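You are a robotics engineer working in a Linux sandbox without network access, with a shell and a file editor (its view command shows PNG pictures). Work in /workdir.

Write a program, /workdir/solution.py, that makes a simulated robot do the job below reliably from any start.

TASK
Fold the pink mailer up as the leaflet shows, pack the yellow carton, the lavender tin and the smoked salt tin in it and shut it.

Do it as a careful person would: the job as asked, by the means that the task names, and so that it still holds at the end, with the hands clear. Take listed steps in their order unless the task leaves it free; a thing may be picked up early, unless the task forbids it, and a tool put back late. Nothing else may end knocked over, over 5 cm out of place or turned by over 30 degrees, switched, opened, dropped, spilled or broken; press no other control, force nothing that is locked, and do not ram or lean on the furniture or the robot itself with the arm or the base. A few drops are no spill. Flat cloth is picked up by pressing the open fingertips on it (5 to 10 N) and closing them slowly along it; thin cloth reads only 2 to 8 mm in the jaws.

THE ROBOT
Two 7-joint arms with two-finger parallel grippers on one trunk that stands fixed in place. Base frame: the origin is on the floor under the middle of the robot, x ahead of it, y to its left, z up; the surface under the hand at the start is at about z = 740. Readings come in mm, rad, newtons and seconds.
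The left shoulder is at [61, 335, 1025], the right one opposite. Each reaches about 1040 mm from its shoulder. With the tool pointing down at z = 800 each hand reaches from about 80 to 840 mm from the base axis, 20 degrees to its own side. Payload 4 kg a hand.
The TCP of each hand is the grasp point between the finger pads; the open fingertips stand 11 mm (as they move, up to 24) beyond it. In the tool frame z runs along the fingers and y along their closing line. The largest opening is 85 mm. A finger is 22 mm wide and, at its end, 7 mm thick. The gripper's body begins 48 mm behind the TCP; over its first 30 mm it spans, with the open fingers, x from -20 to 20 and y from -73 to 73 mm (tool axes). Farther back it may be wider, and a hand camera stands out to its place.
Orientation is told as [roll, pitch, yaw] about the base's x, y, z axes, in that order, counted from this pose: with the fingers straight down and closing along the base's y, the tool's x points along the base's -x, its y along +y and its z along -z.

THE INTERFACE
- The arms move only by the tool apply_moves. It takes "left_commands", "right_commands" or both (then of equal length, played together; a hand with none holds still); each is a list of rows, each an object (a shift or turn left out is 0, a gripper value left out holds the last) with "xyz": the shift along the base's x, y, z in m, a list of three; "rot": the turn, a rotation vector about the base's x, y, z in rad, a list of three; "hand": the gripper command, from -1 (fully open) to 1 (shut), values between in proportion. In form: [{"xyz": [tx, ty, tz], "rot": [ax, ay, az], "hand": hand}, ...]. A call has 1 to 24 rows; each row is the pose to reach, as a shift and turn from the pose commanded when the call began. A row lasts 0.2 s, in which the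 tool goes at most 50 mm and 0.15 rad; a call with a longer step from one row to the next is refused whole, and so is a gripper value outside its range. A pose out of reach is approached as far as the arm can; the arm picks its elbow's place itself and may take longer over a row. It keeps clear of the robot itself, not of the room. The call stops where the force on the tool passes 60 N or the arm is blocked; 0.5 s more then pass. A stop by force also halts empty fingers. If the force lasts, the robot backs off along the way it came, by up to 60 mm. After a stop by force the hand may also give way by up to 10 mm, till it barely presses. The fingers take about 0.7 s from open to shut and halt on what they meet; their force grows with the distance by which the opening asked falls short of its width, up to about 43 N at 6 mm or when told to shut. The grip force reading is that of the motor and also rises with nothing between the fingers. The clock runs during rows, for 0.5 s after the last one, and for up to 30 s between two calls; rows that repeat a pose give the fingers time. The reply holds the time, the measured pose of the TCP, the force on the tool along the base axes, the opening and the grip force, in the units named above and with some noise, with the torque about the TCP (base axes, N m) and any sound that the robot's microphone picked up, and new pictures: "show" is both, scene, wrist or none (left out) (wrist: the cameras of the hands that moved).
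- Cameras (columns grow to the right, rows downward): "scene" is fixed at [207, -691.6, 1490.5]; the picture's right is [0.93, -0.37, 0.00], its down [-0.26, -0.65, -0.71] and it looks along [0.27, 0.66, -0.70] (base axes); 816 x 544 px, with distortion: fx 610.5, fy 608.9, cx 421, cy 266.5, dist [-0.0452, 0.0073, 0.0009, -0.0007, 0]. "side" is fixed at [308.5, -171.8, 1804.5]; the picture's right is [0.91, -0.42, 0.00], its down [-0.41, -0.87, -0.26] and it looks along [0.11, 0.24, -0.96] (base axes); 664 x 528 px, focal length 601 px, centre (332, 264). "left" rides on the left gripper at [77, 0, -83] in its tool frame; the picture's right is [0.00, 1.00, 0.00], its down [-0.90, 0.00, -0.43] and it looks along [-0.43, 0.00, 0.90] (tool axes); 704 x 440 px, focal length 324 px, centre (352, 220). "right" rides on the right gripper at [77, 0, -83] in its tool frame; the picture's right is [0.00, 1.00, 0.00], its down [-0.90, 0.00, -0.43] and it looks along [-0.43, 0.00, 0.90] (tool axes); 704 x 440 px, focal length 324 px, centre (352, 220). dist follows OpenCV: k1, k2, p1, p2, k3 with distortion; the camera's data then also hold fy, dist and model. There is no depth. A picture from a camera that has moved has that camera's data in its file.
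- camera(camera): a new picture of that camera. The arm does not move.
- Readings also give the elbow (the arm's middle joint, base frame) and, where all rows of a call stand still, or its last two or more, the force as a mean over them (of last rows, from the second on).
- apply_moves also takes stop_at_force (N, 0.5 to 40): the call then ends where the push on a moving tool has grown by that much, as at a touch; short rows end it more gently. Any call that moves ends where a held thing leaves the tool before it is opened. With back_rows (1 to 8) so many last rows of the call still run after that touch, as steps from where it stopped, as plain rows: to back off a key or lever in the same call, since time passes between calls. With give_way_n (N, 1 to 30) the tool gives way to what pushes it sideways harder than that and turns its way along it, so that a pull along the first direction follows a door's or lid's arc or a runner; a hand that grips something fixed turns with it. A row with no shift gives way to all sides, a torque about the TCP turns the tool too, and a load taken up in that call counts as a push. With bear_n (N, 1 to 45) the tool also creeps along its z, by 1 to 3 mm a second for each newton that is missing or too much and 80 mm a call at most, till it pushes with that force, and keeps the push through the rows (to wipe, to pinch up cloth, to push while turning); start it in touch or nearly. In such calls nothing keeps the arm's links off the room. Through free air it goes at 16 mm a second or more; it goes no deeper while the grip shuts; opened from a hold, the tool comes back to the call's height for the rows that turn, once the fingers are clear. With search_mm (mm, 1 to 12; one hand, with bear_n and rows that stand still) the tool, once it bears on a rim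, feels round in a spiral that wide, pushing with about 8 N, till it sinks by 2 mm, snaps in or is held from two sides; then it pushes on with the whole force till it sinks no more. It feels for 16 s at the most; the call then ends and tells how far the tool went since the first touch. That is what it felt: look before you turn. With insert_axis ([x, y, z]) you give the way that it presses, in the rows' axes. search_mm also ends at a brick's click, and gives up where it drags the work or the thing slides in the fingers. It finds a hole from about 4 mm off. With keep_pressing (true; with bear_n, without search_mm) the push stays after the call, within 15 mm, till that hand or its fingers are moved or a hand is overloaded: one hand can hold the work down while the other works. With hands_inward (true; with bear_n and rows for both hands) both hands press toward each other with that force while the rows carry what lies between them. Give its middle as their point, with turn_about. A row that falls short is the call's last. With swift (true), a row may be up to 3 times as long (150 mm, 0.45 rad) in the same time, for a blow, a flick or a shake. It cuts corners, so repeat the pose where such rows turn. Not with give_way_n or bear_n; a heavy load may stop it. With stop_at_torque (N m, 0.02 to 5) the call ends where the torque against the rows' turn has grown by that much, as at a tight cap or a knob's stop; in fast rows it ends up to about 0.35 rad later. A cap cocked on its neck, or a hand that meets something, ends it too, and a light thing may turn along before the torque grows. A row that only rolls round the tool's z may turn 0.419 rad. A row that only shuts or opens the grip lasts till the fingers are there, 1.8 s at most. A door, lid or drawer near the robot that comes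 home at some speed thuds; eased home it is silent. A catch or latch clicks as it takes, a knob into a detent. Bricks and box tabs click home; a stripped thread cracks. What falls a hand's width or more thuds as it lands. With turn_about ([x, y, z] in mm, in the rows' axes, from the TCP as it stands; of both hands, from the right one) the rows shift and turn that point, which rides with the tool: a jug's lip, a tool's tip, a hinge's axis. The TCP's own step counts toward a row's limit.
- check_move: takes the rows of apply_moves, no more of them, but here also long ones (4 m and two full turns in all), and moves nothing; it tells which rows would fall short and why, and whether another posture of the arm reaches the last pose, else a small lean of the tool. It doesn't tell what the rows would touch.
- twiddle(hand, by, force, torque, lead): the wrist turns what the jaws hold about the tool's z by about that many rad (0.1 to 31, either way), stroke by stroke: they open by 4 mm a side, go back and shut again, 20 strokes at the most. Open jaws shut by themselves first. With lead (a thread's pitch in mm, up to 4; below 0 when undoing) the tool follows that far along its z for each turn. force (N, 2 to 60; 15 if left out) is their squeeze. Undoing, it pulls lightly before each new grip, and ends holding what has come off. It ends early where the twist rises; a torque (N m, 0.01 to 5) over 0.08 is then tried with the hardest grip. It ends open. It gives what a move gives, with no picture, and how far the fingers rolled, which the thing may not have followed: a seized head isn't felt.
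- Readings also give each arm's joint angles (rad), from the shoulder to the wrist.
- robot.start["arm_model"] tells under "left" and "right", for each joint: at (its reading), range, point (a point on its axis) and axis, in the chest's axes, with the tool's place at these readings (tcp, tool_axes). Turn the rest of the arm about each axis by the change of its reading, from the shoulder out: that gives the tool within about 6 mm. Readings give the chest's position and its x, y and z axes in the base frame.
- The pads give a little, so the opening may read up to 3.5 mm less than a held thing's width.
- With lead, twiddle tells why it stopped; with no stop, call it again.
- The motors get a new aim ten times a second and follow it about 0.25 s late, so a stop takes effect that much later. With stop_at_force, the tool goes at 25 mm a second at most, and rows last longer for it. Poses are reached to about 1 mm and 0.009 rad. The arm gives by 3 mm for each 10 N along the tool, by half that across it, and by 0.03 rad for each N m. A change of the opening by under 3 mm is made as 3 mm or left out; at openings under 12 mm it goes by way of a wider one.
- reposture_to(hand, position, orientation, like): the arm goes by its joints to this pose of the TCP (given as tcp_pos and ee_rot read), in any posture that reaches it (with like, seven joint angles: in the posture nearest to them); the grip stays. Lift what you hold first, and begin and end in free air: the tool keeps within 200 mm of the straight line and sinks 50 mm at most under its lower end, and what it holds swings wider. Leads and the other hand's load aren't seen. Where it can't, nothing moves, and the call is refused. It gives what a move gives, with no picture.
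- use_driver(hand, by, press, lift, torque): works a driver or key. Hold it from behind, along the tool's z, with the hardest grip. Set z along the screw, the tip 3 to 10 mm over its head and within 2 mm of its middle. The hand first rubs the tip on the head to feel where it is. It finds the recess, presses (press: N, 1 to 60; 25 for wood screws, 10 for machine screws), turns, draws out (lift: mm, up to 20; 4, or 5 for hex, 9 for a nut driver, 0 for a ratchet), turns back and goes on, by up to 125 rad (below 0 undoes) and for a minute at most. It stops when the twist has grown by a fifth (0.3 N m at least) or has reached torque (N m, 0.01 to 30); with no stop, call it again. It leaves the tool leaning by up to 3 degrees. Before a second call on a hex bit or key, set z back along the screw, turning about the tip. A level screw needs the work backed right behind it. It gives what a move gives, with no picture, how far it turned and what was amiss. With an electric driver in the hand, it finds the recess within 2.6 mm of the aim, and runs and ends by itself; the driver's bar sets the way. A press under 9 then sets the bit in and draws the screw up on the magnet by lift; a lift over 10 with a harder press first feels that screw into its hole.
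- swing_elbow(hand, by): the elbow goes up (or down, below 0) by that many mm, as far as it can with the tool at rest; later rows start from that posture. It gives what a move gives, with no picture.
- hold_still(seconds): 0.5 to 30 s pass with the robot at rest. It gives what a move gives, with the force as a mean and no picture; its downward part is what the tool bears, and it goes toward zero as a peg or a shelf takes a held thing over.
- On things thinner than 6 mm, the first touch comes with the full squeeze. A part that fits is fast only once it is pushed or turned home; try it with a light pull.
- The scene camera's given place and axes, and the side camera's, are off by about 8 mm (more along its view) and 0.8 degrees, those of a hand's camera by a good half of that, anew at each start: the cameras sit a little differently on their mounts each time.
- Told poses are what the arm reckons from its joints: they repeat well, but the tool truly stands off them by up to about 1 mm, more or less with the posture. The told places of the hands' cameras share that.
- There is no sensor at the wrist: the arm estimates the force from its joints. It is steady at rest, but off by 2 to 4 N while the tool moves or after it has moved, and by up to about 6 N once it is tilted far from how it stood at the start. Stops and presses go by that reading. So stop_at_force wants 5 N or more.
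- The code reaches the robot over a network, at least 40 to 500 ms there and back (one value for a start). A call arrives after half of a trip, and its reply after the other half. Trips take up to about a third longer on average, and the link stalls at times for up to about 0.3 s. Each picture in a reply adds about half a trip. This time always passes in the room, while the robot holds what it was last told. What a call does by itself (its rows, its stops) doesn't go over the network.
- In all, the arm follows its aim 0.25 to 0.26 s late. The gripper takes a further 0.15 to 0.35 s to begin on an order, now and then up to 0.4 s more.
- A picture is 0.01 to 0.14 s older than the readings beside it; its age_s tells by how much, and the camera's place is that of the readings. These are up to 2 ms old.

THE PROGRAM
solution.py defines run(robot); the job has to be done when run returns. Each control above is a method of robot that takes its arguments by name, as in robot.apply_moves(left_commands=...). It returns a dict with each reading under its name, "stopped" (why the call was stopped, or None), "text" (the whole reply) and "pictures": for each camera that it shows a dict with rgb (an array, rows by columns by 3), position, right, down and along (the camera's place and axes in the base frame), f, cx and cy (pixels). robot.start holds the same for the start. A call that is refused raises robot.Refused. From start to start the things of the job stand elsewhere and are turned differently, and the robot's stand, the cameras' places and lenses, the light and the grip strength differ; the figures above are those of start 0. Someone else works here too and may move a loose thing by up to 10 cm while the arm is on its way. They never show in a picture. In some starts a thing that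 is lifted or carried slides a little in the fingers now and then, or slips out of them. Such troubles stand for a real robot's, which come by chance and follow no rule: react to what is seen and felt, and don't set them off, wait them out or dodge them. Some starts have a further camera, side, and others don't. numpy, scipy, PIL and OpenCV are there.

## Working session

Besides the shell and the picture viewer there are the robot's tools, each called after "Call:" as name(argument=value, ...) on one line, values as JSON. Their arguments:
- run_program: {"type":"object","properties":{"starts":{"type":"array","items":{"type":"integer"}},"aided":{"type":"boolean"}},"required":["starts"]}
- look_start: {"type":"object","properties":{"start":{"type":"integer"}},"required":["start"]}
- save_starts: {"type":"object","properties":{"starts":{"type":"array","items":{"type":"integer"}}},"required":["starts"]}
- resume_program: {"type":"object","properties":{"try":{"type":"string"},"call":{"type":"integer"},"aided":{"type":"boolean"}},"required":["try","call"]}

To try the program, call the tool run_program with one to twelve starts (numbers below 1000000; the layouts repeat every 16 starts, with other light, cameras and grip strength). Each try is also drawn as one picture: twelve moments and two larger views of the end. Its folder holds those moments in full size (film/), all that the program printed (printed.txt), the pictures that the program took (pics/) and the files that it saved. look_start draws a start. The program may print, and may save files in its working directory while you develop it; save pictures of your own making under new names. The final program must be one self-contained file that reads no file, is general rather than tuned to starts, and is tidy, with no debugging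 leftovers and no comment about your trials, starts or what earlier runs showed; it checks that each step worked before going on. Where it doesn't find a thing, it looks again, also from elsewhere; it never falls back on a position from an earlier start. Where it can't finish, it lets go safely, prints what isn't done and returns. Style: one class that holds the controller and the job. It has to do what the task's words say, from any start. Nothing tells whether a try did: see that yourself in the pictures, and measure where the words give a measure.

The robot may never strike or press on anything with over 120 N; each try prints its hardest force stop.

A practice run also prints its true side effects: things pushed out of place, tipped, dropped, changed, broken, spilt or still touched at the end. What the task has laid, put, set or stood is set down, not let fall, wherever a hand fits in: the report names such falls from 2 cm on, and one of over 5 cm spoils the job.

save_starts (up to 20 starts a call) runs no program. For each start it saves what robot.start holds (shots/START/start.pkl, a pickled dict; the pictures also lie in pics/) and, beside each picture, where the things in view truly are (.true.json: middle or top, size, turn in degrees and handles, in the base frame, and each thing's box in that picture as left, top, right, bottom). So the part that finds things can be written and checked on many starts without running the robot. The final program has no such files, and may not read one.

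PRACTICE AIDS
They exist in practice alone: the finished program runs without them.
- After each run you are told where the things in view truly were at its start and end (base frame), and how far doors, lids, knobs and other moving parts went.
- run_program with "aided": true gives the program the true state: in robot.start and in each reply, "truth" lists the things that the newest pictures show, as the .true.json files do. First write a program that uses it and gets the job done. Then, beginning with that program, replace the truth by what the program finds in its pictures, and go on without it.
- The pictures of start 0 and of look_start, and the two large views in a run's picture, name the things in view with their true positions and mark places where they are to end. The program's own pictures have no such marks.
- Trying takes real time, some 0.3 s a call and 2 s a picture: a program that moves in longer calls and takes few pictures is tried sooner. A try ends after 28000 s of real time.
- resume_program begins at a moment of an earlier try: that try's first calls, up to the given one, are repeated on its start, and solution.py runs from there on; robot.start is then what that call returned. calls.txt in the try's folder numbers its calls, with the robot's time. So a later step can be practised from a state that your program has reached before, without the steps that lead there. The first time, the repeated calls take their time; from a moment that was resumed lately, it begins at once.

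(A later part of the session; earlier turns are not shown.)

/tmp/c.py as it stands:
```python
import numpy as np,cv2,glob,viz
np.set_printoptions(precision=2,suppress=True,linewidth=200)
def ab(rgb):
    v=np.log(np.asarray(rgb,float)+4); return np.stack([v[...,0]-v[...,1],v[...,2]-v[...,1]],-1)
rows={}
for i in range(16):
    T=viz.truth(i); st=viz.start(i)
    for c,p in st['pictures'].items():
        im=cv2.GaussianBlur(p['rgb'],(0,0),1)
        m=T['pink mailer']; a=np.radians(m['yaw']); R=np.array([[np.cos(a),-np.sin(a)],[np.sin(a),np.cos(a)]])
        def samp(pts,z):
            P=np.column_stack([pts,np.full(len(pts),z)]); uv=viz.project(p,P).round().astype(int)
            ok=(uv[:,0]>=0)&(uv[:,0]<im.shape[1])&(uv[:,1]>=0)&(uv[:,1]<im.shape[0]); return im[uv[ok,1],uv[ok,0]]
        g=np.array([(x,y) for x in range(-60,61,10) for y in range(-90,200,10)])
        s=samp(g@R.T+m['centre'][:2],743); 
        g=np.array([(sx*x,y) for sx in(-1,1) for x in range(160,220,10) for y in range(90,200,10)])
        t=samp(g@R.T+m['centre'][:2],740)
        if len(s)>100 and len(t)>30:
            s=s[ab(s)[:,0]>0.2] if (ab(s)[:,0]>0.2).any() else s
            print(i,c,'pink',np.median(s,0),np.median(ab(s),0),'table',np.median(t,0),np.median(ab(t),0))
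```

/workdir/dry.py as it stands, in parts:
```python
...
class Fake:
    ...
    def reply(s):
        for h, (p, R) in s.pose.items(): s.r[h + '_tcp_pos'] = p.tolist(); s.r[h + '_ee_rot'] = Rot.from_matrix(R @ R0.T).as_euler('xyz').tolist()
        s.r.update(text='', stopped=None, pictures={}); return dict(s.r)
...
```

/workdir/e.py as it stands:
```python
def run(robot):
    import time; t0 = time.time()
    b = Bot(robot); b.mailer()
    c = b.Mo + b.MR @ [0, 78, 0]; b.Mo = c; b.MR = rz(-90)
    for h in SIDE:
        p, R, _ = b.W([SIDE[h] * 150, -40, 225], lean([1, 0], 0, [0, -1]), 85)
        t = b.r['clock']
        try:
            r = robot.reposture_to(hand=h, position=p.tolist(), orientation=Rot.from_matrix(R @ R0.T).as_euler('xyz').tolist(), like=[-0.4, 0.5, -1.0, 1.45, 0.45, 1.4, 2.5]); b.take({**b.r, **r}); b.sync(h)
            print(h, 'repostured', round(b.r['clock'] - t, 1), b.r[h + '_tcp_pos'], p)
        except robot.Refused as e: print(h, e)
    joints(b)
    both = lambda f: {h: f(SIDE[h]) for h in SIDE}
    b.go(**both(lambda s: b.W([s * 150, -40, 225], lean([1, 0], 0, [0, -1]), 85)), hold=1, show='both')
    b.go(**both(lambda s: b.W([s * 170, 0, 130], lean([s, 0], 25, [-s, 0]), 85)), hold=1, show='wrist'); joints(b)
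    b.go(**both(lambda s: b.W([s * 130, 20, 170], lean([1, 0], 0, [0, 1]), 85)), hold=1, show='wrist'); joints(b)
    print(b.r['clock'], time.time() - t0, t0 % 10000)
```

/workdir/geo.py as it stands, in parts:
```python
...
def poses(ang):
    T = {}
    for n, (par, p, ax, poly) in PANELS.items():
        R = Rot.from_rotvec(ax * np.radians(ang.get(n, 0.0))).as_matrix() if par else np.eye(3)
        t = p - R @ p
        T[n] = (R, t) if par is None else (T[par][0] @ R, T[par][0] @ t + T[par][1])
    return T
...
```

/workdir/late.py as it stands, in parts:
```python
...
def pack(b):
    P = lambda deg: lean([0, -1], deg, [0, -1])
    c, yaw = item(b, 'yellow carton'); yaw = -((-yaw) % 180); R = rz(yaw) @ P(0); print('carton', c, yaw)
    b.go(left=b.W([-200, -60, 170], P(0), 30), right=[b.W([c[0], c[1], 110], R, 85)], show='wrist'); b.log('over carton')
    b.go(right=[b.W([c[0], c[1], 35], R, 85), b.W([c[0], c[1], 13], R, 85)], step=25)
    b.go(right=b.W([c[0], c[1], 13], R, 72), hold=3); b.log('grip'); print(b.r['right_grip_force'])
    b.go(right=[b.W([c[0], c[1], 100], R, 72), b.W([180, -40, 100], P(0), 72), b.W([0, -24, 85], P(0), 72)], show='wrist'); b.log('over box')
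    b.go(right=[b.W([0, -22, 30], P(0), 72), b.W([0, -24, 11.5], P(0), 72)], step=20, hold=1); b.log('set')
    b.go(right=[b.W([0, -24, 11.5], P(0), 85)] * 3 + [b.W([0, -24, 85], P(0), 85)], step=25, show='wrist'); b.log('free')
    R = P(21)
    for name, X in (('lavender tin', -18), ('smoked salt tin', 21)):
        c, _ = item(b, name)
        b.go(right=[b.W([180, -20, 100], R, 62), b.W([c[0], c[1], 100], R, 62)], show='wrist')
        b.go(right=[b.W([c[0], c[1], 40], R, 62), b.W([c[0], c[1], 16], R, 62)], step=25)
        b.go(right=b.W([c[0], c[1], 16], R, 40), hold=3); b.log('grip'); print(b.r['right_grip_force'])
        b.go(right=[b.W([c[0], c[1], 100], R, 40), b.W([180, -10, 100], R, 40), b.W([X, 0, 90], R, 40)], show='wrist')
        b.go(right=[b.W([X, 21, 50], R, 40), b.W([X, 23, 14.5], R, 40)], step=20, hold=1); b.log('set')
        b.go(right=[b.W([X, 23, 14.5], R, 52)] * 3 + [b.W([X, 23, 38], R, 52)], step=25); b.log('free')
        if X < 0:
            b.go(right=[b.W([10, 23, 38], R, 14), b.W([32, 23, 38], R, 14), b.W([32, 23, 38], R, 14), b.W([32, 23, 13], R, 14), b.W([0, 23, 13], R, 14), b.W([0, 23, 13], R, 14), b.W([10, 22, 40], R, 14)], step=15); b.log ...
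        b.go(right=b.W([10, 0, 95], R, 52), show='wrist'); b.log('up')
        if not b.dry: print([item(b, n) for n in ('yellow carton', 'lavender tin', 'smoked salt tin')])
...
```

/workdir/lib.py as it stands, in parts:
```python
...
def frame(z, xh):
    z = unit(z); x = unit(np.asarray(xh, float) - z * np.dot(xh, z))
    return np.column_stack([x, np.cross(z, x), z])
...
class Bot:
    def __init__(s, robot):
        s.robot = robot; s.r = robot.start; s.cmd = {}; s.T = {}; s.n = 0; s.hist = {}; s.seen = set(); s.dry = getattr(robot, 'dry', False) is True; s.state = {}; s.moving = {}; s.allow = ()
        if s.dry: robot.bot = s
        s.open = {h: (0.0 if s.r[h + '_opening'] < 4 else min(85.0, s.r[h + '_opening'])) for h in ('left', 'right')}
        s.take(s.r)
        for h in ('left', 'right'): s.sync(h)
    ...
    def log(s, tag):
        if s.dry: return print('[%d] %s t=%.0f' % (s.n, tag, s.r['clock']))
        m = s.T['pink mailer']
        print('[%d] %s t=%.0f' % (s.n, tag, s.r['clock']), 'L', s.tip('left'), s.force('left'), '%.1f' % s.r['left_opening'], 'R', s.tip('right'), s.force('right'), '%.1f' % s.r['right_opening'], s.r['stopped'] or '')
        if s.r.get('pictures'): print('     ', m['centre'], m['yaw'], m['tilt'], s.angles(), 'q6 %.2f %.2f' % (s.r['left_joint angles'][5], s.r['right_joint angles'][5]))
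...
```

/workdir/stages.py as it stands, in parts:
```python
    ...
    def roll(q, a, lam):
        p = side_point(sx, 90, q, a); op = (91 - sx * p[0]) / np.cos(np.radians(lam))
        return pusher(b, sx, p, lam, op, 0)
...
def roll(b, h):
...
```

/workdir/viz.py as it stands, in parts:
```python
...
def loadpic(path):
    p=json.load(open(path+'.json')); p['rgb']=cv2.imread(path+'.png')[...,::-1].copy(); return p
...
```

```bash
cd /workdir; cp /tmp/c.py t1.py; python3 t1.py
```

```text
0 scene pink [188. 129. 126.] [ 0.36 -0.02] table [146. 141. 138.] [ 0.03 -0.01]
0 left pink [193. 130. 124.] [ 0.39 -0.05] table [151. 143. 136.] [ 0.05 -0.04]
0 side pink [175. 116. 111.] [ 0.4  -0.05] table [142.  133.  127.5] [ 0.06 -0.04]
1 scene pink [208. 149. 146.] [ 0.32 -0.02] table [175. 174. 168.] [ 0.01 -0.03]
1 right pink [206. 146. 140.] [ 0.34 -0.04] table [170.  166.  156.5] [ 0.02 -0.05]
1 left pink [181. 126. 124.] [ 0.36 -0.02] table [154. 149. 146.] [ 0.03 -0.03]
1 side pink [220. 154. 147.] [ 0.35 -0.05] table [193.  187.5 179. ] [ 0.03 -0.04]
2 scene pink [165. 120. 114.] [ 0.31 -0.05] table [151. 152. 141.] [-0.01 -0.08]
2 right pink [187.5 133.  127. ] [ 0.33 -0.06] table [172. 169. 159.] [ 0.02 -0.07]
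2 left pink [174. 128. 123.] [ 0.31 -0.05] table [165. 167. 156.] [-0.02 -0.07]
2 side pink [157. 111. 105.] [ 0.33 -0.05] table [148.  146.  137.5] [ 0.01 -0.06]
3 scene pink [193. 138. 139.] [ 0.33 -0.01] table [165.  165.  165.5] [0.   0.01]
3 left pink [180. 136. 139.] [0.28 0.01] table [154. 162. 163.] [-0.04  0.01]
3 side pink [207. 149. 150.] [0.32 0.  ] table [180.  181.  182.5] [-0.01  0.01]
4 scene pink [216. 148. 140.] [ 0.38 -0.05] table [177.  170.  164.5] [ 0.04 -0.03]
4 right pink [196. 132. 124.] [ 0.39 -0.07] table [178.  170.5 167. ] [ 0.04 -0.02]
4 left pink [198. 136. 128.] [ 0.37 -0.06] table [184. 177. 171.] [ 0.03 -0.02]
4 side pink [191. 140. 139.] [ 0.31 -0.01] table [155. 158. 158.] [-0.02  0.  ]
5 scene pink [167. 120. 118.] [ 0.32 -0.02] table [150. 147. 139.] [ 0.01 -0.05]
5 left pink [156.  115.5 119. ] [0.29 0.02] table [131. 134. 132.] [-0.02 -0.02]
5 side pink [182. 135. 139.] [0.29 0.02] table [144. 146. 143.] [-0.   -0.02]
6 scene pink [211. 151. 146.] [ 0.33 -0.04] table [177. 175. 166.] [ 0.01 -0.05]
6 right pink [157. 110. 107.] [ 0.35 -0.03] table [137.  92.  52.] [ 0.37 -0.42]
6 left pink [194. 137. 132.] [ 0.34 -0.04] table [161.  157.  149.5] [ 0.01 -0.05]
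6 side pink [175. 123. 116.] [ 0.35 -0.06] table [145.  139.5 129. ] [ 0.02 -0.07]
7 scene pink [176. 127. 122.] [ 0.32 -0.04] table [153. 154. 146.] [-0.01 -0.05]
7 right pink [189.  128.5 119. ] [ 0.38 -0.08] table [166. 156. 142.] [ 0.06 -0.09]
7 left pink [184. 126. 119.] [ 0.37 -0.06] table [157. 150. 140.] [ 0.04 -0.07]
7 side pink [191. 134. 126.] [ 0.34 -0.06] table [157. 151. 135.] [ 0.04 -0.11]
8 scene pink [157. 106. 107.] [0.38 0.  ] table [140. 134. 134.] [ 0.04 -0.01]
8 left pink [166. 113. 110.] [ 0.37 -0.03] table [144. 140. 137.] [ 0.03 -0.03]
8 side pink [158. 110. 111.] [0.35 0.  ] table [141.5 141.  141. ] [0.01 0.  ]
9 scene pink [161. 116. 113.] [ 0.32 -0.03] table [152.5 158.  156.5] [-0.03 -0.02]
9 left pink [166. 116. 111.] [ 0.34 -0.04] table [158. 158. 154.] [ 0.   -0.04]
9 side pink [179. 129. 125.] [ 0.32 -0.03] table [169.5 175.5 172.5] [-0.03 -0.03]
10 scene pink [173. 122. 119.] [ 0.34 -0.04] table [161.  158.  151.5] [ 0.02 -0.04]
10 right pink [184.  125.  119.5] [ 0.38 -0.05] table [164. 154. 143.] [ 0.06 -0.07]
10 left pink [153.  105.  102.5] [ 0.36 -0.03] table [140. 135. 130.] [ 0.04 -0.04]
10 side pink [174. 126. 123.] [ 0.32 -0.02] table [161.5 163.  157. ] [-0.01 -0.04]
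11 scene pink [167. 113. 110.] [ 0.38 -0.03] table [155. 150. 146.] [ 0.03 -0.03]
11 right pink [167.  109.5 104. ] [ 0.41 -0.05] table [156.  145.5 139. ] [ 0.06 -0.05]
11 left pink [135.  104.5 110. ] [0.25 0.05] table [125.5 139.5 146. ] [-0.1   0.04]
11 side pink [161. 109. 105.] [ 0.38 -0.04] table [161.  157.  152.5] [ 0.03 -0.03]
12 scene pink [210.  144.5 132. ] [ 0.37 -0.09] table [200.5 178.  167.5] [ 0.04 -0.07]
12 right pink [253. 160. 140.] [ 0.45 -0.13] table [239. 211. 190.] [ 0.12 -0.1 ]
12 left pink [200. 138. 130.] [ 0.36 -0.07] table [194.  189.  180.5] [ 0.03 -0.05]
12 side pink [221. 150. 138.] [ 0.38 -0.09] table [196.5 186.5 176.5] [ 0.05 -0.06]
13 scene pink [203. 150. 150.] [ 0.29 -0.01] table [179.5 182.5 177.5] [-0.02 -0.02]
13 right pink [192. 141. 137.] [ 0.3  -0.03] table [179.  182.  174.5] [-0.02 -0.04]
13 left pink [226. 156. 149.] [ 0.36 -0.04] table [189.5 179.  168. ] [ 0.06 -0.07]
13 side pink [191. 134. 129.] [ 0.34 -0.04] table [173. 168. 159.] [ 0.03 -0.06]
14 scene pink [153. 109. 106.] [ 0.33 -0.05] table [144. 145. 137.] [ 0.   -0.06]
14 right pink [164. 115. 112.] [ 0.34 -0.03] table [140. 139. 134.] [ 0.01 -0.03]
14 left pink [154. 111. 108.] [ 0.33 -0.03] table [138. 141. 138.] [-0.01 -0.02]
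14 side pink [152. 114. 115.] [ 0.28 -0.01] table [139. 148. 147.] [-0.06 -0.01]
15 scene pink [160. 123. 125.] [0.26 0.02] table [148. 160. 163.] [-0.08  0.01]
15 left pink [171. 117. 114.] [ 0.36 -0.03] table [152.5 147.5 142.5] [ 0.03 -0.04]
15 side pink [161. 116. 115.] [0.31 0.  ] table [147.  150.5 151. ] [-0.02  0.  ]
```

```bash
cd /workdir; mkdir -p old; cp lib.py stages.py late.py e.py dry.py old/; cat > p0.py <<'E'
"""Fold the pink mailer, pack the yellow carton and the two tins in it and shut it.

Lengths are in mm, angles in degrees.  Fingertip places are told in the mailer's frame: the origin is
on the table under the middle of its floor, X runs to the right along the front wall, Y toward the
back wall and the lid, Z up.  The mailer is followed with a model of hinged panels that is fitted to
the pictures of the hand cameras.
"""
import cv2
import numpy as np
from scipy.optimize import least_squares
from scipy.spatial.transform import Rotation

TABLE = 740.0
BOARD = 3.0
EX, EY, EZ = np.eye(3)
TOOL_DOWN = np.diag([-1.0, 1.0, -1.0])
SIDES = {'left': -1, 'right': 1}
OTHER = {'left': 'right', 'right': 'left'}
POSE = ('x', 'y', 'yaw')


def unit(v):
    v = np.asarray(v, float)
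    return v / np.linalg.norm(v)


def turn(axis, angle):
    """Rotation matrix about a unit axis."""
    return cv2.Rodrigues(np.asarray(axis, float) * np.radians(angle))[0]


def polar(angle):
    return np.array([np.cos(np.radians(angle)), np.sin(np.radians(angle))])


def wrap(angle, period=360.0):
    return (angle + period / 2) % period - period / 2


def tip_length(opening):
    """How far the fingertips stand beyond the TCP at this opening."""
    return np.sqrt(57.5 ** 2 - (opening / 2 - 5.7) ** 2) - 33.4


def blank_panels():
    """The flat blank: name -> (parent, point on the hinge, hinge axis, convex outline)."""
    panels = {
        'floor': (None, (0, 0), (1, 0), [(-88, -54), (88, -54), (88, 54), (-88, 54)]),
        'front': ('floor', (0, -54), (-1, 0), [(-85, -115), (85, -115), (85, -54), (-85, -54)]),
        'back': ('floor', (0, 54), (1, 0), [(-85, 54), (85, 54), (85, 115), (-85, 115)]),
        'lid': ('back', (0, 115), (1, 0), [(-77.5, 115), (77.5, 115), (77.5, 219), (-77.5, 219)]),
        'tuck': ('lid', (0, 219), (1, 0), [(-72, 219), (72, 219), (72, 256), (66, 267), (55, 272),
                                           (-55, 272), (-66, 267), (-72, 256)])}
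    for side, s in SIDES.items():
        for name, parent, outline in (
                ('front ear', 'front', [(84.5, -111), (108.5, -111), (133, -95), (133, -55.5), (84.5, -55.5)]),
                ('back ear', 'back', [(84.5, 55.5), (133, 55.5), (133, 95), (108.5, 111), (84.5, 111)]),
                ('outer', 'floor', [(88, -54), (149, -54), (149, 54), (88, 54)]),
                ('top', side + ' outer', [(149, -50), (155.5, -50), (155.5, 50), (149, 50)]),
                ('inner', side + ' top', [(155.5, -48), (213, -48), (213, 48), (155.5, 48)]),
                ('wing', 'lid', [(77.5, 118), (90, 121), (100, 128), (110, 138), (120, 151), (128, 163),
                                 (128, 194), (77.5, 210)])):
            panels[side + ' ' + name] = (parent, (s * outline[0][0], 0), (0, -s),
                                         [(s * x, y) for x, y in outline][::s])
    return {name: (parent, np.array([*point, BOARD / 2]), np.array([*axis, 0.0]), np.array(outline, float))
            for name, (parent, point, axis, outline) in panels.items()}


PANELS = blank_panels()
FOLDS = tuple(PANELS)[1:]


def panel_shapes():
    """Per panel its corners, its bounding planes and which of these are pink (faces and folds, but not
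    cut edges); and points along all edges as rows of panel index, place and direction."""
    corners = np.zeros((len(PANELS), 16, 3))
    planes = np.zeros((len(PANELS), 10, 4), np.float32)
    pink = np.ones((len(PANELS), 10), bool)
    samples = []
    for i, (name, (_, _, _, outline)) in enumerate(PANELS.items()):
        hinges = [(point[:2], axis[:2]) for child, (parent, point, axis, _) in PANELS.items()
                  if parent and name in (child, parent)]
        corners[i] = [(*outline[k % len(outline)], z) for k in range(8) for z in (0, BOARD)]
        planes[i] = (0, 0, -1, 0)
        planes[i, 9] = (0, 0, 1, BOARD)
        for k, (a, b) in enumerate(zip(outline, np.roll(outline, -1, 0))):
            along = unit(b - a)
            normal = np.array([along[1], -along[0]])
            planes[i, k] = (*normal, 0, normal @ a)
            pink[i, k] = any(abs(normal @ axis) < 0.01 and abs(normal @ (a - point)) < 1 for point, axis in hinges)
            count = int(np.linalg.norm(b - a) / 7) + 1
            samples += [(i, *(a + (b - a) * (j + 0.5) / count), z, *along, 0)
                        for j in range(count) for z in (0, BOARD)]
    return corners, planes, pink, np.array(samples)


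CORNERS, PLANES, PLANE_IS_PINK, EDGE_POINTS = panel_shapes()


def panel_frames(model):
    """Rotations and shifts that take the panels from the flat blank to their places in the base frame."""
    frames = {'floor': (turn(EZ, model['yaw']), np.array([model['x'], model['y'], TABLE]))}
    for name in FOLDS:
        parent, point, axis, _ = PANELS[name]
        rot, shift = frames[parent]
        fold = turn(axis, model[name])
        frames[name] = rot @ fold, shift + rot @ (point - fold @ point)
    return np.array([f[0] for f in frames.values()]), np.array([f[1] for f in frames.values()])


def panel_corners(model):
    rots, shifts = panel_frames(model)
    return CORNERS @ rots.transpose(0, 2, 1) + shifts[:, None]


def cast_rays(origin, rays, frames):
    """Where each ray first meets the mailer, in ray lengths, and whether it is pink there."""
    rots, shifts = frames
    normals = PLANES[..., :3] @ rots.transpose(0, 2, 1)
    room = (PLANES[..., 3] - np.einsum('pkj,pj->pk', normals, origin - shifts)).astype(np.float32)
    slope = normals.astype(np.float32) @ rays.T.astype(np.float32) + np.float32(1e-9)
    reach = room[..., None] / slope
    entry = np.where(slope < 0, reach, -np.inf)
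    first = entry.max(1)
    first[(first <= 0) | (first > np.where(slope > 0, reach, np.inf).min(1))] = np.inf
    panel, ray = first.argmin(0), np.arange(len(rays))
    depth = first[panel, ray]
    return depth, np.isfinite(depth) & PLANE_IS_PINK[panel, entry[panel, :, ray].argmax(1)]


def block(length, width, height, radius=0.0):
    """Outline points of an upright block with rounded corners, about the middle of its foot."""
    ring = [radius * polar(a) + np.sign(polar(a)) * (length / 2 - radius, width / 2 - radius)
            for a in np.arange(5, 360, 10)]
    return np.array([(x, y, z) for x, y in ring for z in (0, height)])


# Outline and colour range of the other things; the colour is log(red / green) and log(blue / green).
THINGS = {
    'tray': (block(150, 260, 11, 14), (0.42, 1.3), (-1.6, -0.36)),
    'yellow carton': (block(80, 36, 22), (-0.05, 0.38), (-3.0, -0.72)),
    'lavender tin': (block(47, 47, 25, 23.5), (0.08, 1.2), (0.24, 2.0)),
    'smoked salt tin': (block(47, 47, 25, 23.5), (-2.0, -0.16), (-1.0, 0.1))}


E
cat > p1.py <<'E'
class MailerJob:
    """Arm control, vision and the steps of the job."""

    # ---------------------------------------------------------------- vision

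    def make_view(self, name, picture):
        """A picture with its white-balanced colours, how pink each pixel is and what the arms hide."""
        logs = np.log(cv2.GaussianBlur(np.float32(picture['rgb']), (0, 0), 0.7) + 12)
        red, blue = logs[..., 0] - logs[..., 1], logs[..., 2] - logs[..., 1]
        grey = (abs(red) < 0.16) & (abs(blue) < 0.16) & (logs[..., 1] > 4.6)
        if grey.mean() > 0.03:
            red, blue = red - np.median(red[grey]), blue - np.median(blue[grey])
        pink = np.clip((red + 0.6 * np.minimum(blue, 0)) / 0.28, 0, 1)
        pink *= np.clip((blue + 0.42) / 0.12, 0, 1) * np.clip((0.3 - blue) / 0.12, 0, 1)
        view = dict(name=name, red=red, blue=blue, pink=pink, position=np.array(picture['position'], float),
                    axes=np.array([picture['right'], picture['down'], picture['along']], float),
                    focal=picture['f'], centre=np.array([picture['cx'], picture['cy']], float))
        hidden = np.zeros(pink.shape, np.uint8)
        position, axes = self.camera_pose(view, self.model)
        for point, radius in self.arm_spheres():
            p = axes @ (point - position)
            if p[2] > max(radius, 0.35 * np.linalg.norm(p)):
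                size = view['focal'] * radius * np.linalg.norm(p) / p[2] ** 2
                cv2.circle(hidden, [int(v) for v in view['centre'] + view['focal'] * p[:2] / p[2]], int(size), 1, -1)
        view['hidden'] = hidden.astype(bool) & (pink < 0.6)
        view['hidden'] = cv2.dilate(view['hidden'].astype(np.uint8), np.ones((7, 7))).astype(bool)
        vote = np.where(view['hidden'], 0, np.clip(4 * pink - 2, -1, 1)).astype(np.float32)
        view['votes'] = cv2.resize(vote, None, fx=0.25, fy=0.25, interpolation=cv2.INTER_AREA)
        return view

    def arm_spheres(self):
        """Spheres that cover the grippers and the forearms."""
        spheres = []
        for hand in SIDES:
            tcp, axes = self.tool_pose(hand)
            opening = self.reply[hand + '_opening']
            parts = [((0, s * (opening / 2 + y), z), r) for s in (-1, 1) for y, z, r in (
                (4, tip_length(opening) - 8, 15), (6, 0, 15), (8, -12, 16), (14, -26, 20))]
            parts += [((0, s * y, z), 26) for s in (-1, 1) for y, z in ((22 + opening / 3, -45), (42, -65))]
            parts += [((0, 0, -z), 30 + z / 10) for z in range(60, 320, 25)]
            spheres += [(tcp + axes @ p, r) for p, r in parts + [((75, 0, -105), 30), ((50, 0, -160), 45)]]
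            wrist, elbow = tcp - 310 * axes[:, 2], np.array(self.reply[hand + '_elbow'], float)
            spheres += [(p, 58) for p in np.linspace(wrist, elbow, 10)]
            spheres += [(p, 62) for p in np.linspace(elbow, (60, -330 * SIDES[hand], 1025), 10)]
        return spheres

    @staticmethod
    def camera_pose(view, model):
        """A camera's place and axes, set right by what the model knows of its mount."""
        if view['name'] not in SIDES:
            return view['position'], view['axes']
        mount = np.array([model[view['name'], k] for k in range(6)])
        return view['position'] + mount[:3] @ view['axes'], cv2.Rodrigues(np.radians(mount[3:]))[0] @ view['axes']

    def project(self, view, points, model):
        position, axes = self.camera_pose(view, model)
        p = (points - position) @ axes.T
        return view['centre'] + view['focal'] * p[..., :2] / np.maximum(p[..., 2:], 10.0)

    def rays(self, view, pixels, model):
        """The camera's place, and rays through the pixels that are 1 long in the line of sight."""
        position, axes = self.camera_pose(view, model)
        flat = (np.atleast_2d(pixels) - view['centre']) / view['focal']
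        return position, flat @ axes[:2] + axes[2]

    def on_level(self, view, pixel, height):
        """The point that a pixel shows if it lies at this height."""
        position, rays = self.rays(view, pixel, self.model)
        return position + rays[0] * (height - position[2]) / min(rays[0, 2], -1e-3)

    def overlap(self, views, model):
        """How much more pink than not pink the model's silhouette covers."""
        corners, total = panel_corners(model), 0.0
        for view in views:
            mask = np.zeros(view['votes'].shape, np.uint8)
            for panel in (self.project(view, corners, model) - 1.5) * 4:
                cv2.fillConvexPoly(mask, cv2.convexHull(panel.astype(np.int32)), 1, cv2.LINE_8, 4)
            total += view['votes'][mask > 0].sum()
        return total

    def match_silhouette(self, views, model, steps, rounds=4):
        """Pattern search for the best overlap; steps holds the first step of each free value."""
        best = self.overlap(views, model)
        for scale in 0.5 ** np.arange(rounds):
            for _ in range(12):
                before = best
                for key, step in steps.items():
                    for change in (step * scale, -step * scale):
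                        trial = {**model, key: model[key] + change}
                        score = self.overlap(views, trial)
                        if score > best + 1:
                            model, best = trial, score
                            break
                if best == before:
                    break
        return model, best

    def find_edges(self, view, model, radius):
        """Edge points of the model that should show as a step from pink to not pink, each with the step
        found near it: rows of EDGE_POINTS, pixels found, outward normals, strengths and shifts."""
        frames = panel_frames(model)
        index = EDGE_POINTS[:, 0].astype(int)
        points = np.einsum('nij,nj->ni', frames[0][index], EDGE_POINTS[:, 1:4]) + frames[1][index]
        pixels = self.project(view, points, model)
        along = self.project(view, points + np.einsum('nij,nj->ni', frames[0][index], EDGE_POINTS[:, 4:]), model)
        along -= pixels
        position, axes = self.camera_pose(view, model)
        depth = (points - position) @ axes[2]
        size = np.array(view['pink'].shape[::-1])
        rows = np.flatnonzero((depth > 40) & (pixels > 5).all(1) & (pixels < size - 6).all(1))
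        rows = rows[~view['hidden'][tuple(pixels[rows].round().astype(int).T[::-1])]]
        rows = rows[cast_rays(*self.rays(view, pixels[rows], model), frames)[0] > depth[rows] - 0.5]
        along = along[rows] / np.maximum(np.linalg.norm(along[rows], axis=1, keepdims=True), 1e-6)
        normals = along[:, ::-1] * (1, -1)
        ahead, behind = (cast_rays(*self.rays(view, pixels[rows] + s * normals, model), frames)[1] for s in (2, -2))
        step = ahead != behind
        rows, along, normals = rows[step], along[step], (normals * np.where(behind, 1, -1)[:, None])[step]
        if not len(rows):
            return rows, along, normals, np.zeros(0), np.zeros(0)
        offsets = np.arange(-radius - 3.0, radius + 4.0)
        grid = pixels[rows, None] + offsets[:, None] * normals[:, None]
        profile = sum(cv2.remap(view['pink'], np.float32(grid + s * along[:, None]), None, cv2.INTER_LINEAR,
                                borderMode=cv2.BORDER_REPLICATE) for s in (-2, 0, 2)) / 3
        fall = (profile[:, :-4] + profile[:, 1:-3] - profile[:, 3:-1] - profile[:, 4:]) / 2
        peak = (fall * np.exp(-(offsets[2:-2] / radius) ** 2 / 2))[:, 1:-1].argmax(1) + 1
        left, strength, right = (fall[np.arange(len(rows)), peak + k] for k in (-1, 0, 1))
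        shift = offsets[peak + 2] + np.clip((right - left) / np.maximum(4 * strength - 2 * (left + right), 1e-3), -1, 1)
        return rows, pixels[rows] + shift[:, None] * normals, normals, strength, shift

    def edge_support(self, views, model, radius=4):
        """Which panel each expected edge point belongs to, and how well it was found (0 to 1)."""
        found = [self.find_edges(view, model, radius) for view in views]
        rows, strength, shift = (np.concatenate([f[k] for f in found]) for k in (0, 3, 4))
        return EDGE_POINTS[rows, 0], np.clip(strength / 0.35, 0, 1) * np.exp(-(shift / radius) ** 2)

    def match_edges(self, views, model, spread, radii=(12, 8, 5, 3, 3)):
        """Robust fit of the model to the edges; spread tells how far each free value may be off."""
        keys = list(spread)
        start = np.array([model[key] for key in keys])
        weight = 1 / np.array([spread[key] for key in keys], float)
        for radius in radii:
            found = [self.find_edges(view, model, radius) for view in views]

            def misfit(trial):
                rots, shifts = panel_frames(trial)
                errors = []
                for view, (rows, pixels, normals, _, _) in zip(views, found):
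                    index = EDGE_POINTS[rows, 0].astype(int)
                    points = np.einsum('nij,nj->ni', rots[index], EDGE_POINTS[rows, 1:4]) + shifts[index]
                    errors.append(((self.project(view, points, trial) - pixels) * normals).sum(1))
                return np.concatenate(errors)

            error = misfit(model)
            slopes = np.column_stack([(misfit({**model, key: model[key] + 0.05}) - error) / 0.05 for key in keys])
            trust = np.clip((np.concatenate([f[3] for f in found]) - 0.15) / 0.3, 0, 1) / 4
            now = np.array([model[key] for key in keys])
            change = np.zeros(len(keys))
            for width in np.array([1, 0.6, 0.4, 0.3, 0.3]) * radius:
                weighted = slopes.T * trust / (1 + ((error + slopes @ change) / width) ** 2) ** 2
                change = -np.linalg.solve(weighted @ slopes + np.diag(weight ** 2),
                                          weighted @ error + weight ** 2 * (now - start))
            model = {**model, **dict(zip(keys, now + change))}
        return model

    def scan_fold(self, views, model, name, low, high):
        """The angle of one fold, within a range, that suits the edges and the silhouette best."""
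        def score(angle):
            trial = {**model, name: angle}
            return (self.edge_support(views, trial, 6)[1] - 0.45).sum() + self.overlap(views, trial) / 40
        best = max(np.arange(low, high + 1, 7.0), key=score)
        return {**model, name: max((best - 2.5, best, best + 2.5), key=score)}

    def locate(self, views, name):
        """Place and yaw of the tray or of an item, from the outline of its colour; None if not seen."""
        shape, red, blue = THINGS[name]
        directions = np.array([polar(a) for a in range(0, 360, 6)])
        best, best_score = None, 22
        for view in views:
            mask = (red[0] < view['red']) & (view['red'] < red[1]) & (blue[0] < view['blue']) & (view['blue'] < blue[1])
            mask = cv2.morphologyEx(np.uint8(mask & ~view['hidden']), cv2.MORPH_CLOSE, np.ones((3, 3)))
            cut = cv2.dilate(np.pad(np.uint8(view['hidden'][1:-1, 1:-1]), 1, constant_values=1), np.ones((5, 5)))
            contours = cv2.findContours(mask, cv2.RETR_EXTERNAL, cv2.CHAIN_APPROX_NONE)[0]
            for contour in sorted((cv2.convexHull(c)[:, 0] for c in contours), key=cv2.contourArea)[-5:]:
                outermost = contour[(contour @ directions.T).argmax(0)]
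                whole = cut[outermost[:, 1], outermost[:, 0]] == 0
                if cv2.contourArea(contour) < 150 or whole.sum() < best_score:
                    continue
                extent = (outermost * directions).sum(1)[whole] + 0.5
                middle = self.on_level(view, outermost.mean(0), TABLE + shape[:, 2].max())
                foot = TABLE if name == 'tray' else self.ground(middle)
                scale = np.linalg.norm(middle - view['position']) / view['focal']

                def misfit(pose):
                    points = shape @ turn(EZ, pose[2]).T + (pose[0], pose[1], foot)
                    return ((self.project(view, points, self.model) @ directions[whole].T).max(0) - extent) * scale

                fits = [least_squares(misfit, (*middle[:2], yaw), loss='cauchy', max_nfev=25)
                        for yaw in ((0,) if 'tin' in name else (-60, 0, 60))]
                fit = min(fits, key=lambda f: f.cost)
                tolerance = 2.0 if view['name'] in SIDES and name != 'tray' else 7.0
                score = np.exp(-(fit.fun / tolerance) ** 2).sum() * (1 if view['name'] in SIDES else 0.7)
                if score > best_score and np.median(abs(fit.fun)) < tolerance:
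                    best, best_score = dict(place=np.array([*fit.x[:2], foot]), yaw=fit.x[2]), score
        return best

E
cat > vt.py <<'E'
import numpy as np,cv2,glob,pickle,json,time,viz,os
ns={}; exec(open('p0.py').read()+open('p1.py').read(),ns); globals().update(ns)
np.set_printoptions(precision=2,suppress=True,linewidth=200)
class V(MailerJob):
    def __init__(s):
        s.model={k:0.0 for k in POSE+FOLDS}; s.model.update({(h,k):0.0 for h in SIDES for k in range(6)}); s.reply={}; s.poses={}
    def tool_pose(s,h):
        if h in s.poses: return s.poses[h]
        return np.array(s.reply[h+'_tcp_pos'],float), Rotation.from_euler('xyz',s.reply[h+'_ee_rot']).as_matrix()@TOOL_DOWN
    def ground(s,p): return 744.0
    def load(s,run,n,cams):
        h=pickle.load(open(glob.glob('runs/%s*/hist.pkl'%run)[0],'rb')); d=glob.glob('runs/%s*'%run)[0]
        pics={c:viz.loadpic('%s/pics/%03d_%s'%(d,n,c)) for c in cams}
        c0=[c for c in cams if c in SIDES][0]
        e=min(h.values(),key=lambda v:np.linalg.norm(v['cmd'][c0][0]+v['cmd'][c0][1]@[77,0,-83]-pics[c0]['position'])+0.3*abs(v['n']-n))
        for k in SIDES:
            s.poses[k]=e['cmd'][k]; s.reply[k+'_opening']=e['open'][k]; s.reply[k+'_elbow']=[200,-500*SIDES[k],1300]
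        s.T=e['T']; vs=[s.make_view(c,p) for c,p in pics.items()]
        for v,p in zip(vs,pics.values()): v['rgb']=p['rgb']
        return vs
    def draw(s,v,model,r=3):
        im=v['rgb'][...,::-1].copy(); im[v['hidden']]=im[v['hidden']]//2+np.uint8([60,0,0]); im=cv2.resize(im,None,fx=2,fy=2,interpolation=cv2.INTER_CUBIC)
        rows,px,n,st,sh=s.find_edges(v,model,r)
        for p,q,a,b in zip(px,n,st,sh):
            m=(p-b*q+.25)*2; cv2.circle(im,(int(round(m[0])),int(round(m[1]))),2,(0,255,0) if a>.25 and abs(b)<1.5 else (0,255,255) if a>.25 else (255,0,0),-1)
        return im
def save(ims,cols=2,name='v/a.png',W=1408):
    w=W//cols; ims=[cv2.resize(i,(w,int(w*440/704)),interpolation=cv2.INTER_AREA) for i in ims]
    ims+=[ims[0]*0]*(-len(ims)%cols); cv2.imwrite(name,np.vstack([np.hstack(ims[i:i+cols]) for i in range(0,len(ims),cols)]))
NAMES={'front':'front wall','back':'back wall','lid':'lid','tuck':'tuck flap',**{'%s %s'%(s,a):'%s %s'%(s,b) for s in SIDES for a,b in (('front ear','front ear'),('back ear','back ear'),('outer','outer wall'),('top','wall top'),('inner','inner wall'),('wing','lid wing'))}}
def true_model(T):
    m=T['pink mailer']; out=dict(x=m['centre'][0],y=m['centre'][1],yaw=m['yaw'])
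    for k,n in NAMES.items():
        if 'pink mailer '+n in T: out[k]=T['pink mailer '+n]['now']
    return out
E
cat > t1.py <<'E'
from vt import *
ims=[]
for st in (2,4,9,14,0,8):
    j=V(); run='044_start%d/'%st
    ns_=sorted({int(os.path.basename(f)[:3]) for f in glob.glob('runs/%spics/*_left.png'%run)})[1:]
    t0=time.process_time(); vs=sum([j.load(run[:-1],n,('left','right')) for n in ns_],[]); t1=time.process_time()
    T=true_model(j.T); m={**j.model,'x':T['x']+15,'y':T['y']-20,'yaw':T['yaw']+6}
    m,_=j.match_silhouette(vs,m,dict(x=12,y=12,yaw=4)); t2=time.process_time()
    sp=dict(x=30,y=30,yaw=10,**{k:0.7 for k in FOLDS if 0}); sp.update({(h,k):5 if k<3 else 0.5 for h in SIDES for k in range(6)})
    m2=j.match_edges(vs,m,sp,(14,10,7,5,3,3)); t3=time.process_time()
    print(st,[T[k] for k in POSE],np.array([m[k]-T[k] for k in POSE]),np.array([m2[k]-T[k] for k in POSE]),*[np.array([m2[h,k] for k in range(6)]) for h in SIDES],'%.2f'%j.edge_support(vs,m2,3)[1].mean(),'t %.1f %.1f %.1f'%(t1-t0,t2-t1,t3-t2))
    j.model=m2
    for n,tn in (('tray','orange prep tray'),('yellow carton',)*2,('lavender tin',)*2,('smoked salt tin',)*2):
        r=j.locate(vs,n); t=j.T.get(tn)
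        print('    ',n,None if r is None else (r['place'][:2]-t['centre'][:2],round(wrap(r['yaw']-t['yaw'],180),1)),end='')
    print(' t %.1f'%(time.process_time()-t3))
    if st==2: ims=[j.draw(v,m2) for v in vs[2:4]]
save(ims,1)
E
python3 t1.py
```

```text
2 [371.0, 316.0, -135.0] [-1.5 -2.   0.5] [-2.27 -3.82  0.6 ] [-0.33 -1.97  1.99 -0.04  0.47 -0.05] [-3.59 -6.14  5.31 -0.12 -0.25  0.32] 0.61 t 0.1 0.0 0.1
     tray (array([ 2.65, -3.7 ]), np.float64(-0.4))     yellow carton (array([ 3.43, -0.84]), np.float64(1.8))     lavender tin (array([-0.83, -1.26]), np.float64(-10.3))     smoked salt tin None t 0.1
4 [403.0, 201.0, -20.0] [0. 1. 0.] [ 0.53  1.01 -0.17] [ 3.92  4.92 -3.19  0.24  0.36  0.24] [ 2.46 -0.77  2.85  0.17 -0.07 -0.14] 0.73 t 0.1 0.0 0.1
     tray (array([1.83, 2.83]), np.float64(1.9))     yellow carton (array([-1.32,  1.3 ]), np.float64(-1.4))     lavender tin None     smoked salt tin None t 0.1
9 [312.0, 215.0, -99.0] [ 0.  -0.5  0. ] [ 0.6  -1.42  0.63] [ 1.63 -1.94  0.33  0.81  0.    0.19] [ 3.86 -4.64  7.97  0.22 -0.48  0.61] 0.68 t 0.1 0.0 0.1
     tray (array([ 2.65, -1.74]), np.float64(-0.3))     yellow carton None     lavender tin (array([1.76, 2.33]), np.float64(-0.9))     smoked salt tin None t 0.1
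14 [465.0, 306.0, -155.0] [ 0.  -0.5  0. ] [-1.05  0.11 -0.17] [ 3.68 -0.53 -4.12  0.13  0.54 -0.27] [-1.8   0.8   1.29  0.31 -0.74 -0.02] 0.63 t 0.1 0.0 0.1
     tray (array([-1.35, -3.3 ]), np.float64(0.1))     yellow carton (array([-0.02,  5.36]), np.float64(-4.4))     lavender tin (array([-2.41,  0.91]), np.float64(25.1))     smoked salt tin None t 0.1
0 [374.0, 140.0, -60.0] [ 1.5 -0.5 -0.5] [-1.23  2.16 -1.13] [ 2.4   0.7  -3.69  0.16  0.37 -0.89] [-6.84 -4.68  7.33  0.31 -0.35 -0.07] 0.66 t 0.1 0.0 0.1
     tray (array([-0.16, -1.38]), np.float64(1.1))     yellow carton (array([-0.44,  1.18]), np.float64(-1.9))     lavender tin None     smoked salt tin None t 0.1
8 [339.0, 149.0, -75.0] [0. 1. 0.] [-0.81  3.66 -0.62] [-0.56 -2.65  2.94  0.34  0.31 -0.42] [-4.39 -1.5   1.77  0.57 -0.47 -0.2 ] 0.64 t 0.1 0.0 0.1
     tray None     yellow carton (array([ 0.33, -2.71]), np.float64(1.1))     lavender tin None     smoked salt tin None t 0.1
```

View /workdir/v/a.png

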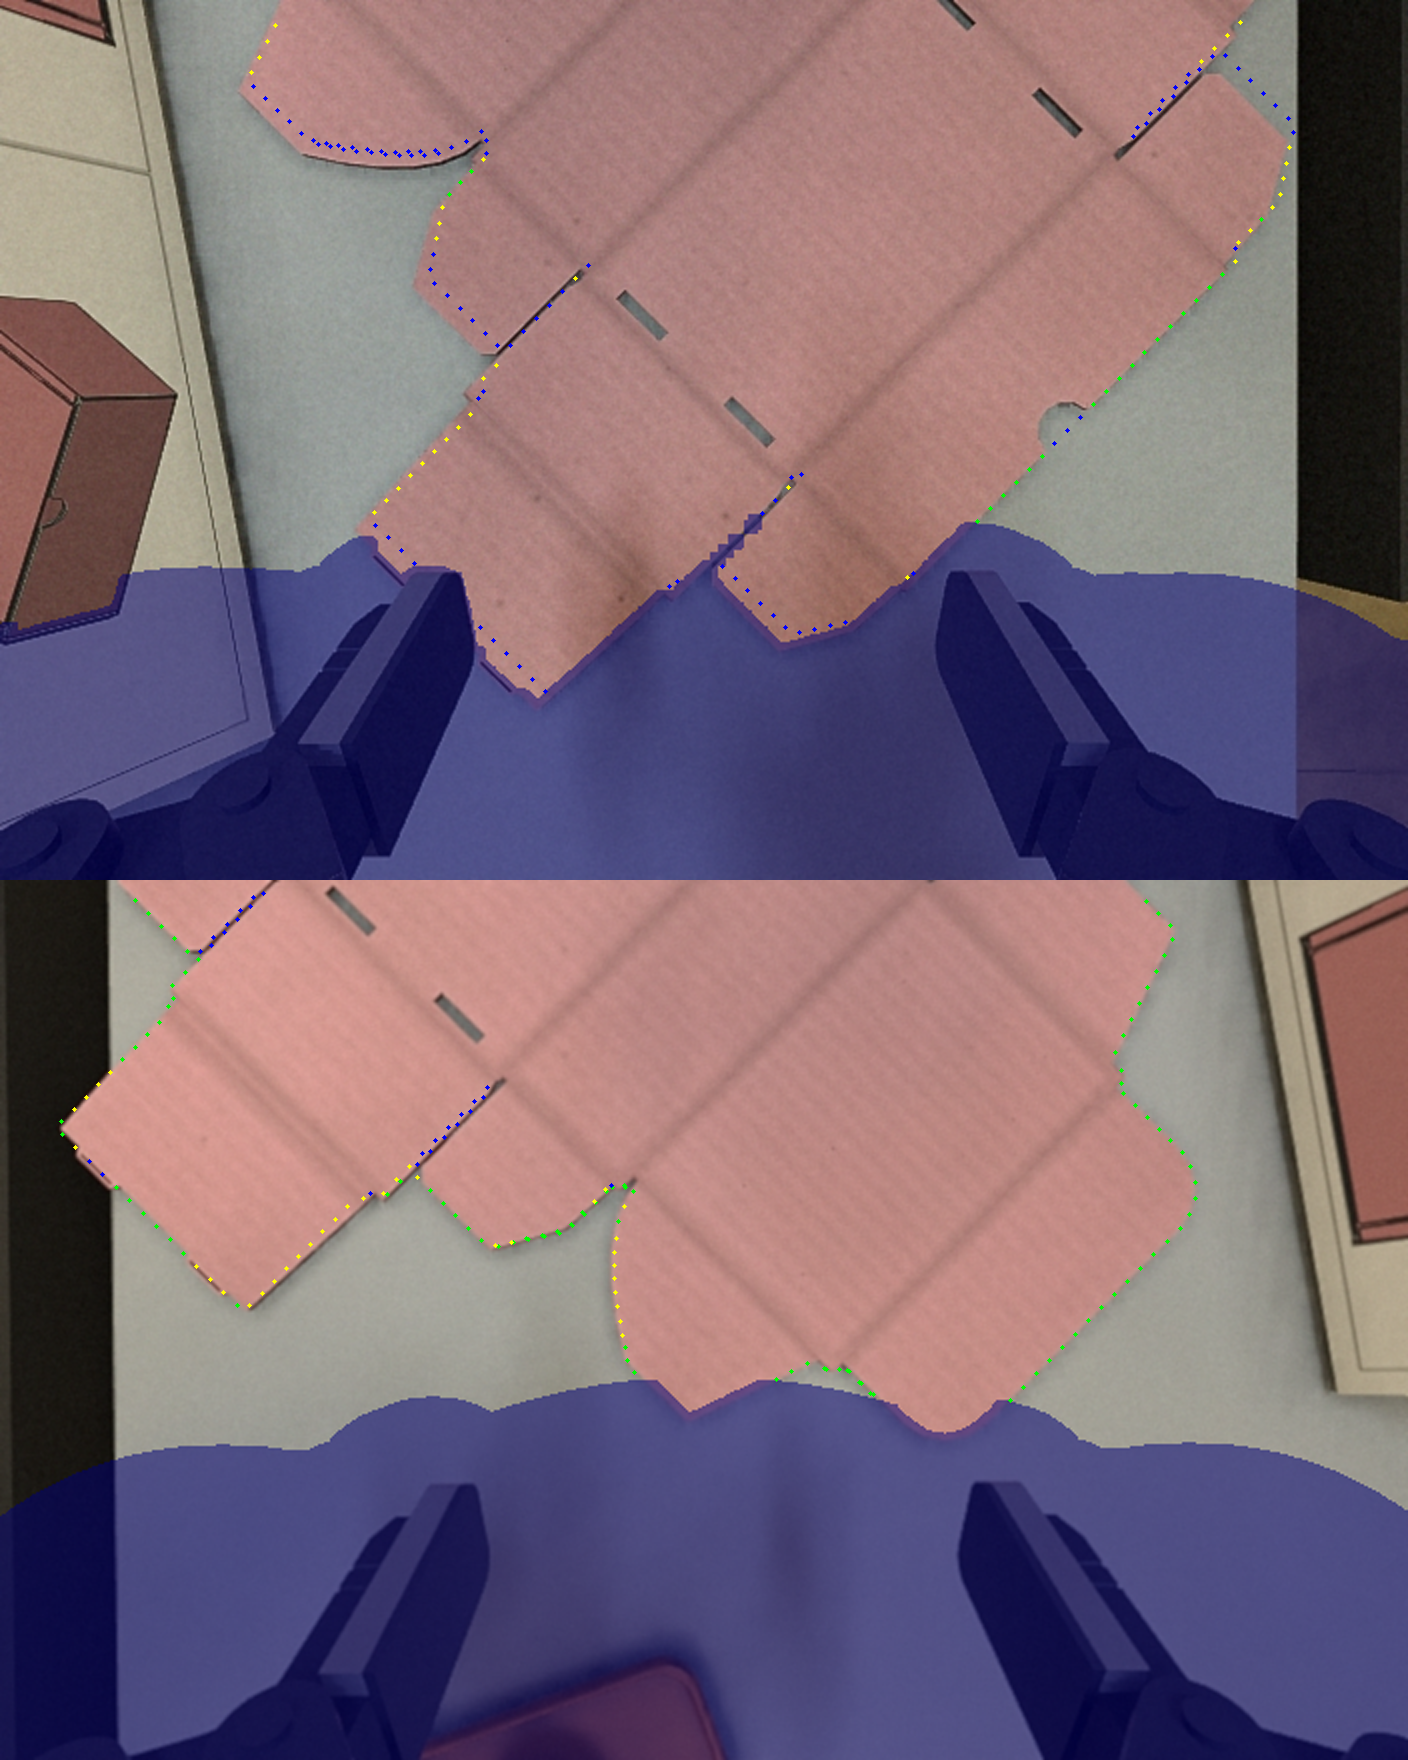

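```bash
cd /workdir; python3 - <<'E'
s=open('p1.py').read()
a=s.index("        for point, radius in self.arm_spheres():"); b=s.index("        vote = ")
s=s[:a]+'''        for part in self.arm_parts():
            if ((part - position) @ axes[2]).max() > 25:
                cv2.fillConvexPoly(hidden, cv2.convexHull(self.project(view, part, self.model).astype(np.int32)), 1)
        view['hidden'] = cv2.dilate(hidden & (pink < 0.6), np.ones((7, 7))).astype(bool)
'''+s[b:]
a=s.index("    def arm_spheres"); b=s.index("    @staticmethod\n    def camera_pose")
s=s[:a]+'''    def arm_parts(self):
        """Convex bodies, as points, that cover the grippers and the arms."""
        ball = np.array([(*(np.cos(b) * polar(a)), np.sin(b)) for a in range(0, 360, 45) for b in (-1.1, 0, 1.1)])
        parts = []
        for hand, side in SIDES.items():
            tcp, axes = self.tool_pose(hand)
            half = self.reply[hand + '_opening'] / 2
            tip = tip_length(2 * half) + 2
            pieces = [[(40, 96, -24, 24, -122, -84)], [(30, 75, -45, 45, -182, -134)], [(-58, 0, -20, 20, -126, -84)],
                      [(-22, 22, -64, 64, -85, -48)]]
            for s in (-1, 1):
                pieces += [[(-13, 13, s * (half - 2), s * (half + 15), tip - 44, tip)],
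                           [(-20, 20, s * (half - 2), s * (half + 30), tip - 52, tip - 40),
                            (-20, 20, s * 10, s * (64 + half / 4), -70, -55)]]
            parts += [tcp + np.array([(x, y, z) for box in piece for x in box[:2] for y in box[2:4] for z in box[4:]])
                      @ axes.T for piece in pieces]
            joints = (tcp - 120 * axes[:, 2], tcp - 310 * axes[:, 2], self.reply[hand + '_elbow'], (60, -330 * side, 1025))
            radii = (42, 56, 60, 62)
            parts += [np.vstack([ball * radii[k] + joints[k], ball * radii[k + 1] + joints[k + 1]]) for k in range(3)]
        return parts

'''+s[b:]
open('p1.py','w').write(s)
E
cat > t1.py <<'E'
from vt import *
ims=[]
for st in (2,4,0):
    j=V(); run='044_start%d/'%st
    ns_=sorted({int(os.path.basename(f)[:3]) for f in glob.glob('runs/%spics/*_left.png'%run)})[1:]
    vs=sum([j.load(run[:-1],n,('left','right')) for n in ns_],[])
    T=true_model(j.T); m={**j.model,**{k:T[k] for k in POSE}}
    for v in vs[::2]+vs[1::2]:
        h=v['name']; m2=j.match_edges([v],m,{(h,k):10 if k<3 else 1 for k in range(6)},(20,14,10,7,5,3,3))
        print(st,h,np.array([m2[h,k] for k in range(6)]),'%.2f'%j.edge_support([v],m2,3)[1].mean())
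        if st==2: ims.append(j.draw(v,m2))
save(ims[1:2],1)
E
python3 t1.py
```

```text
2 left [-0.64 -2.48  4.53  0.01  0.43 -0.39] 0.87
2 left [ 2.42 -3.19  2.97 -0.24  0.68 -0.42] 0.73
2 left [ 3.83  1.11  2.9  -0.59  0.72 -0.2 ] 0.78
2 right [ 2.32 -3.71  3.88 -0.35  0.3  -0.1 ] 0.88
2 right [ -3.93 -10.16   4.75   0.05  -0.28  -0.34] 0.73
2 right [-4.51 -8.15  5.89  0.18  0.3  -0.22] 0.79
4 left [-0.39  6.21 -4.98 -0.1  -0.09  0.52] 0.91
4 left [ 3.39  1.09 -5.51  0.61 -0.1   0.76] 0.81
4 left [ 3.69  6.98 -4.47  0.25 -0.11  0.6 ] 0.83
4 right [-0.87  2.13  5.4  -0.22 -0.59  0.17] 0.89
4 right [ 1.81 -1.88  3.54  0.37 -0.16 -0.14] 0.68
4 right [ 2.8   2.11  2.29 -0.26 -0.19 -0.06] 0.80
0 left [-3.75  2.96 -5.91 -0.38 -0.51 -0.05] 0.89
0 left [ 5.13 -0.82 -3.85  0.28  0.43  0.28] 0.78
0 left [ 0.96  1.95 -0.98  0.3  -0.36  0.12] 0.80
0 right [ 1.91 -4.01  9.42  0.19  0.23  0.67] 0.87
0 right [-0.92 -5.81  5.67 -0.07  0.5   0.43] 0.68
0 right [-7.   -1.41  6.27 -0.24 -0.42  0.49] 0.80
```

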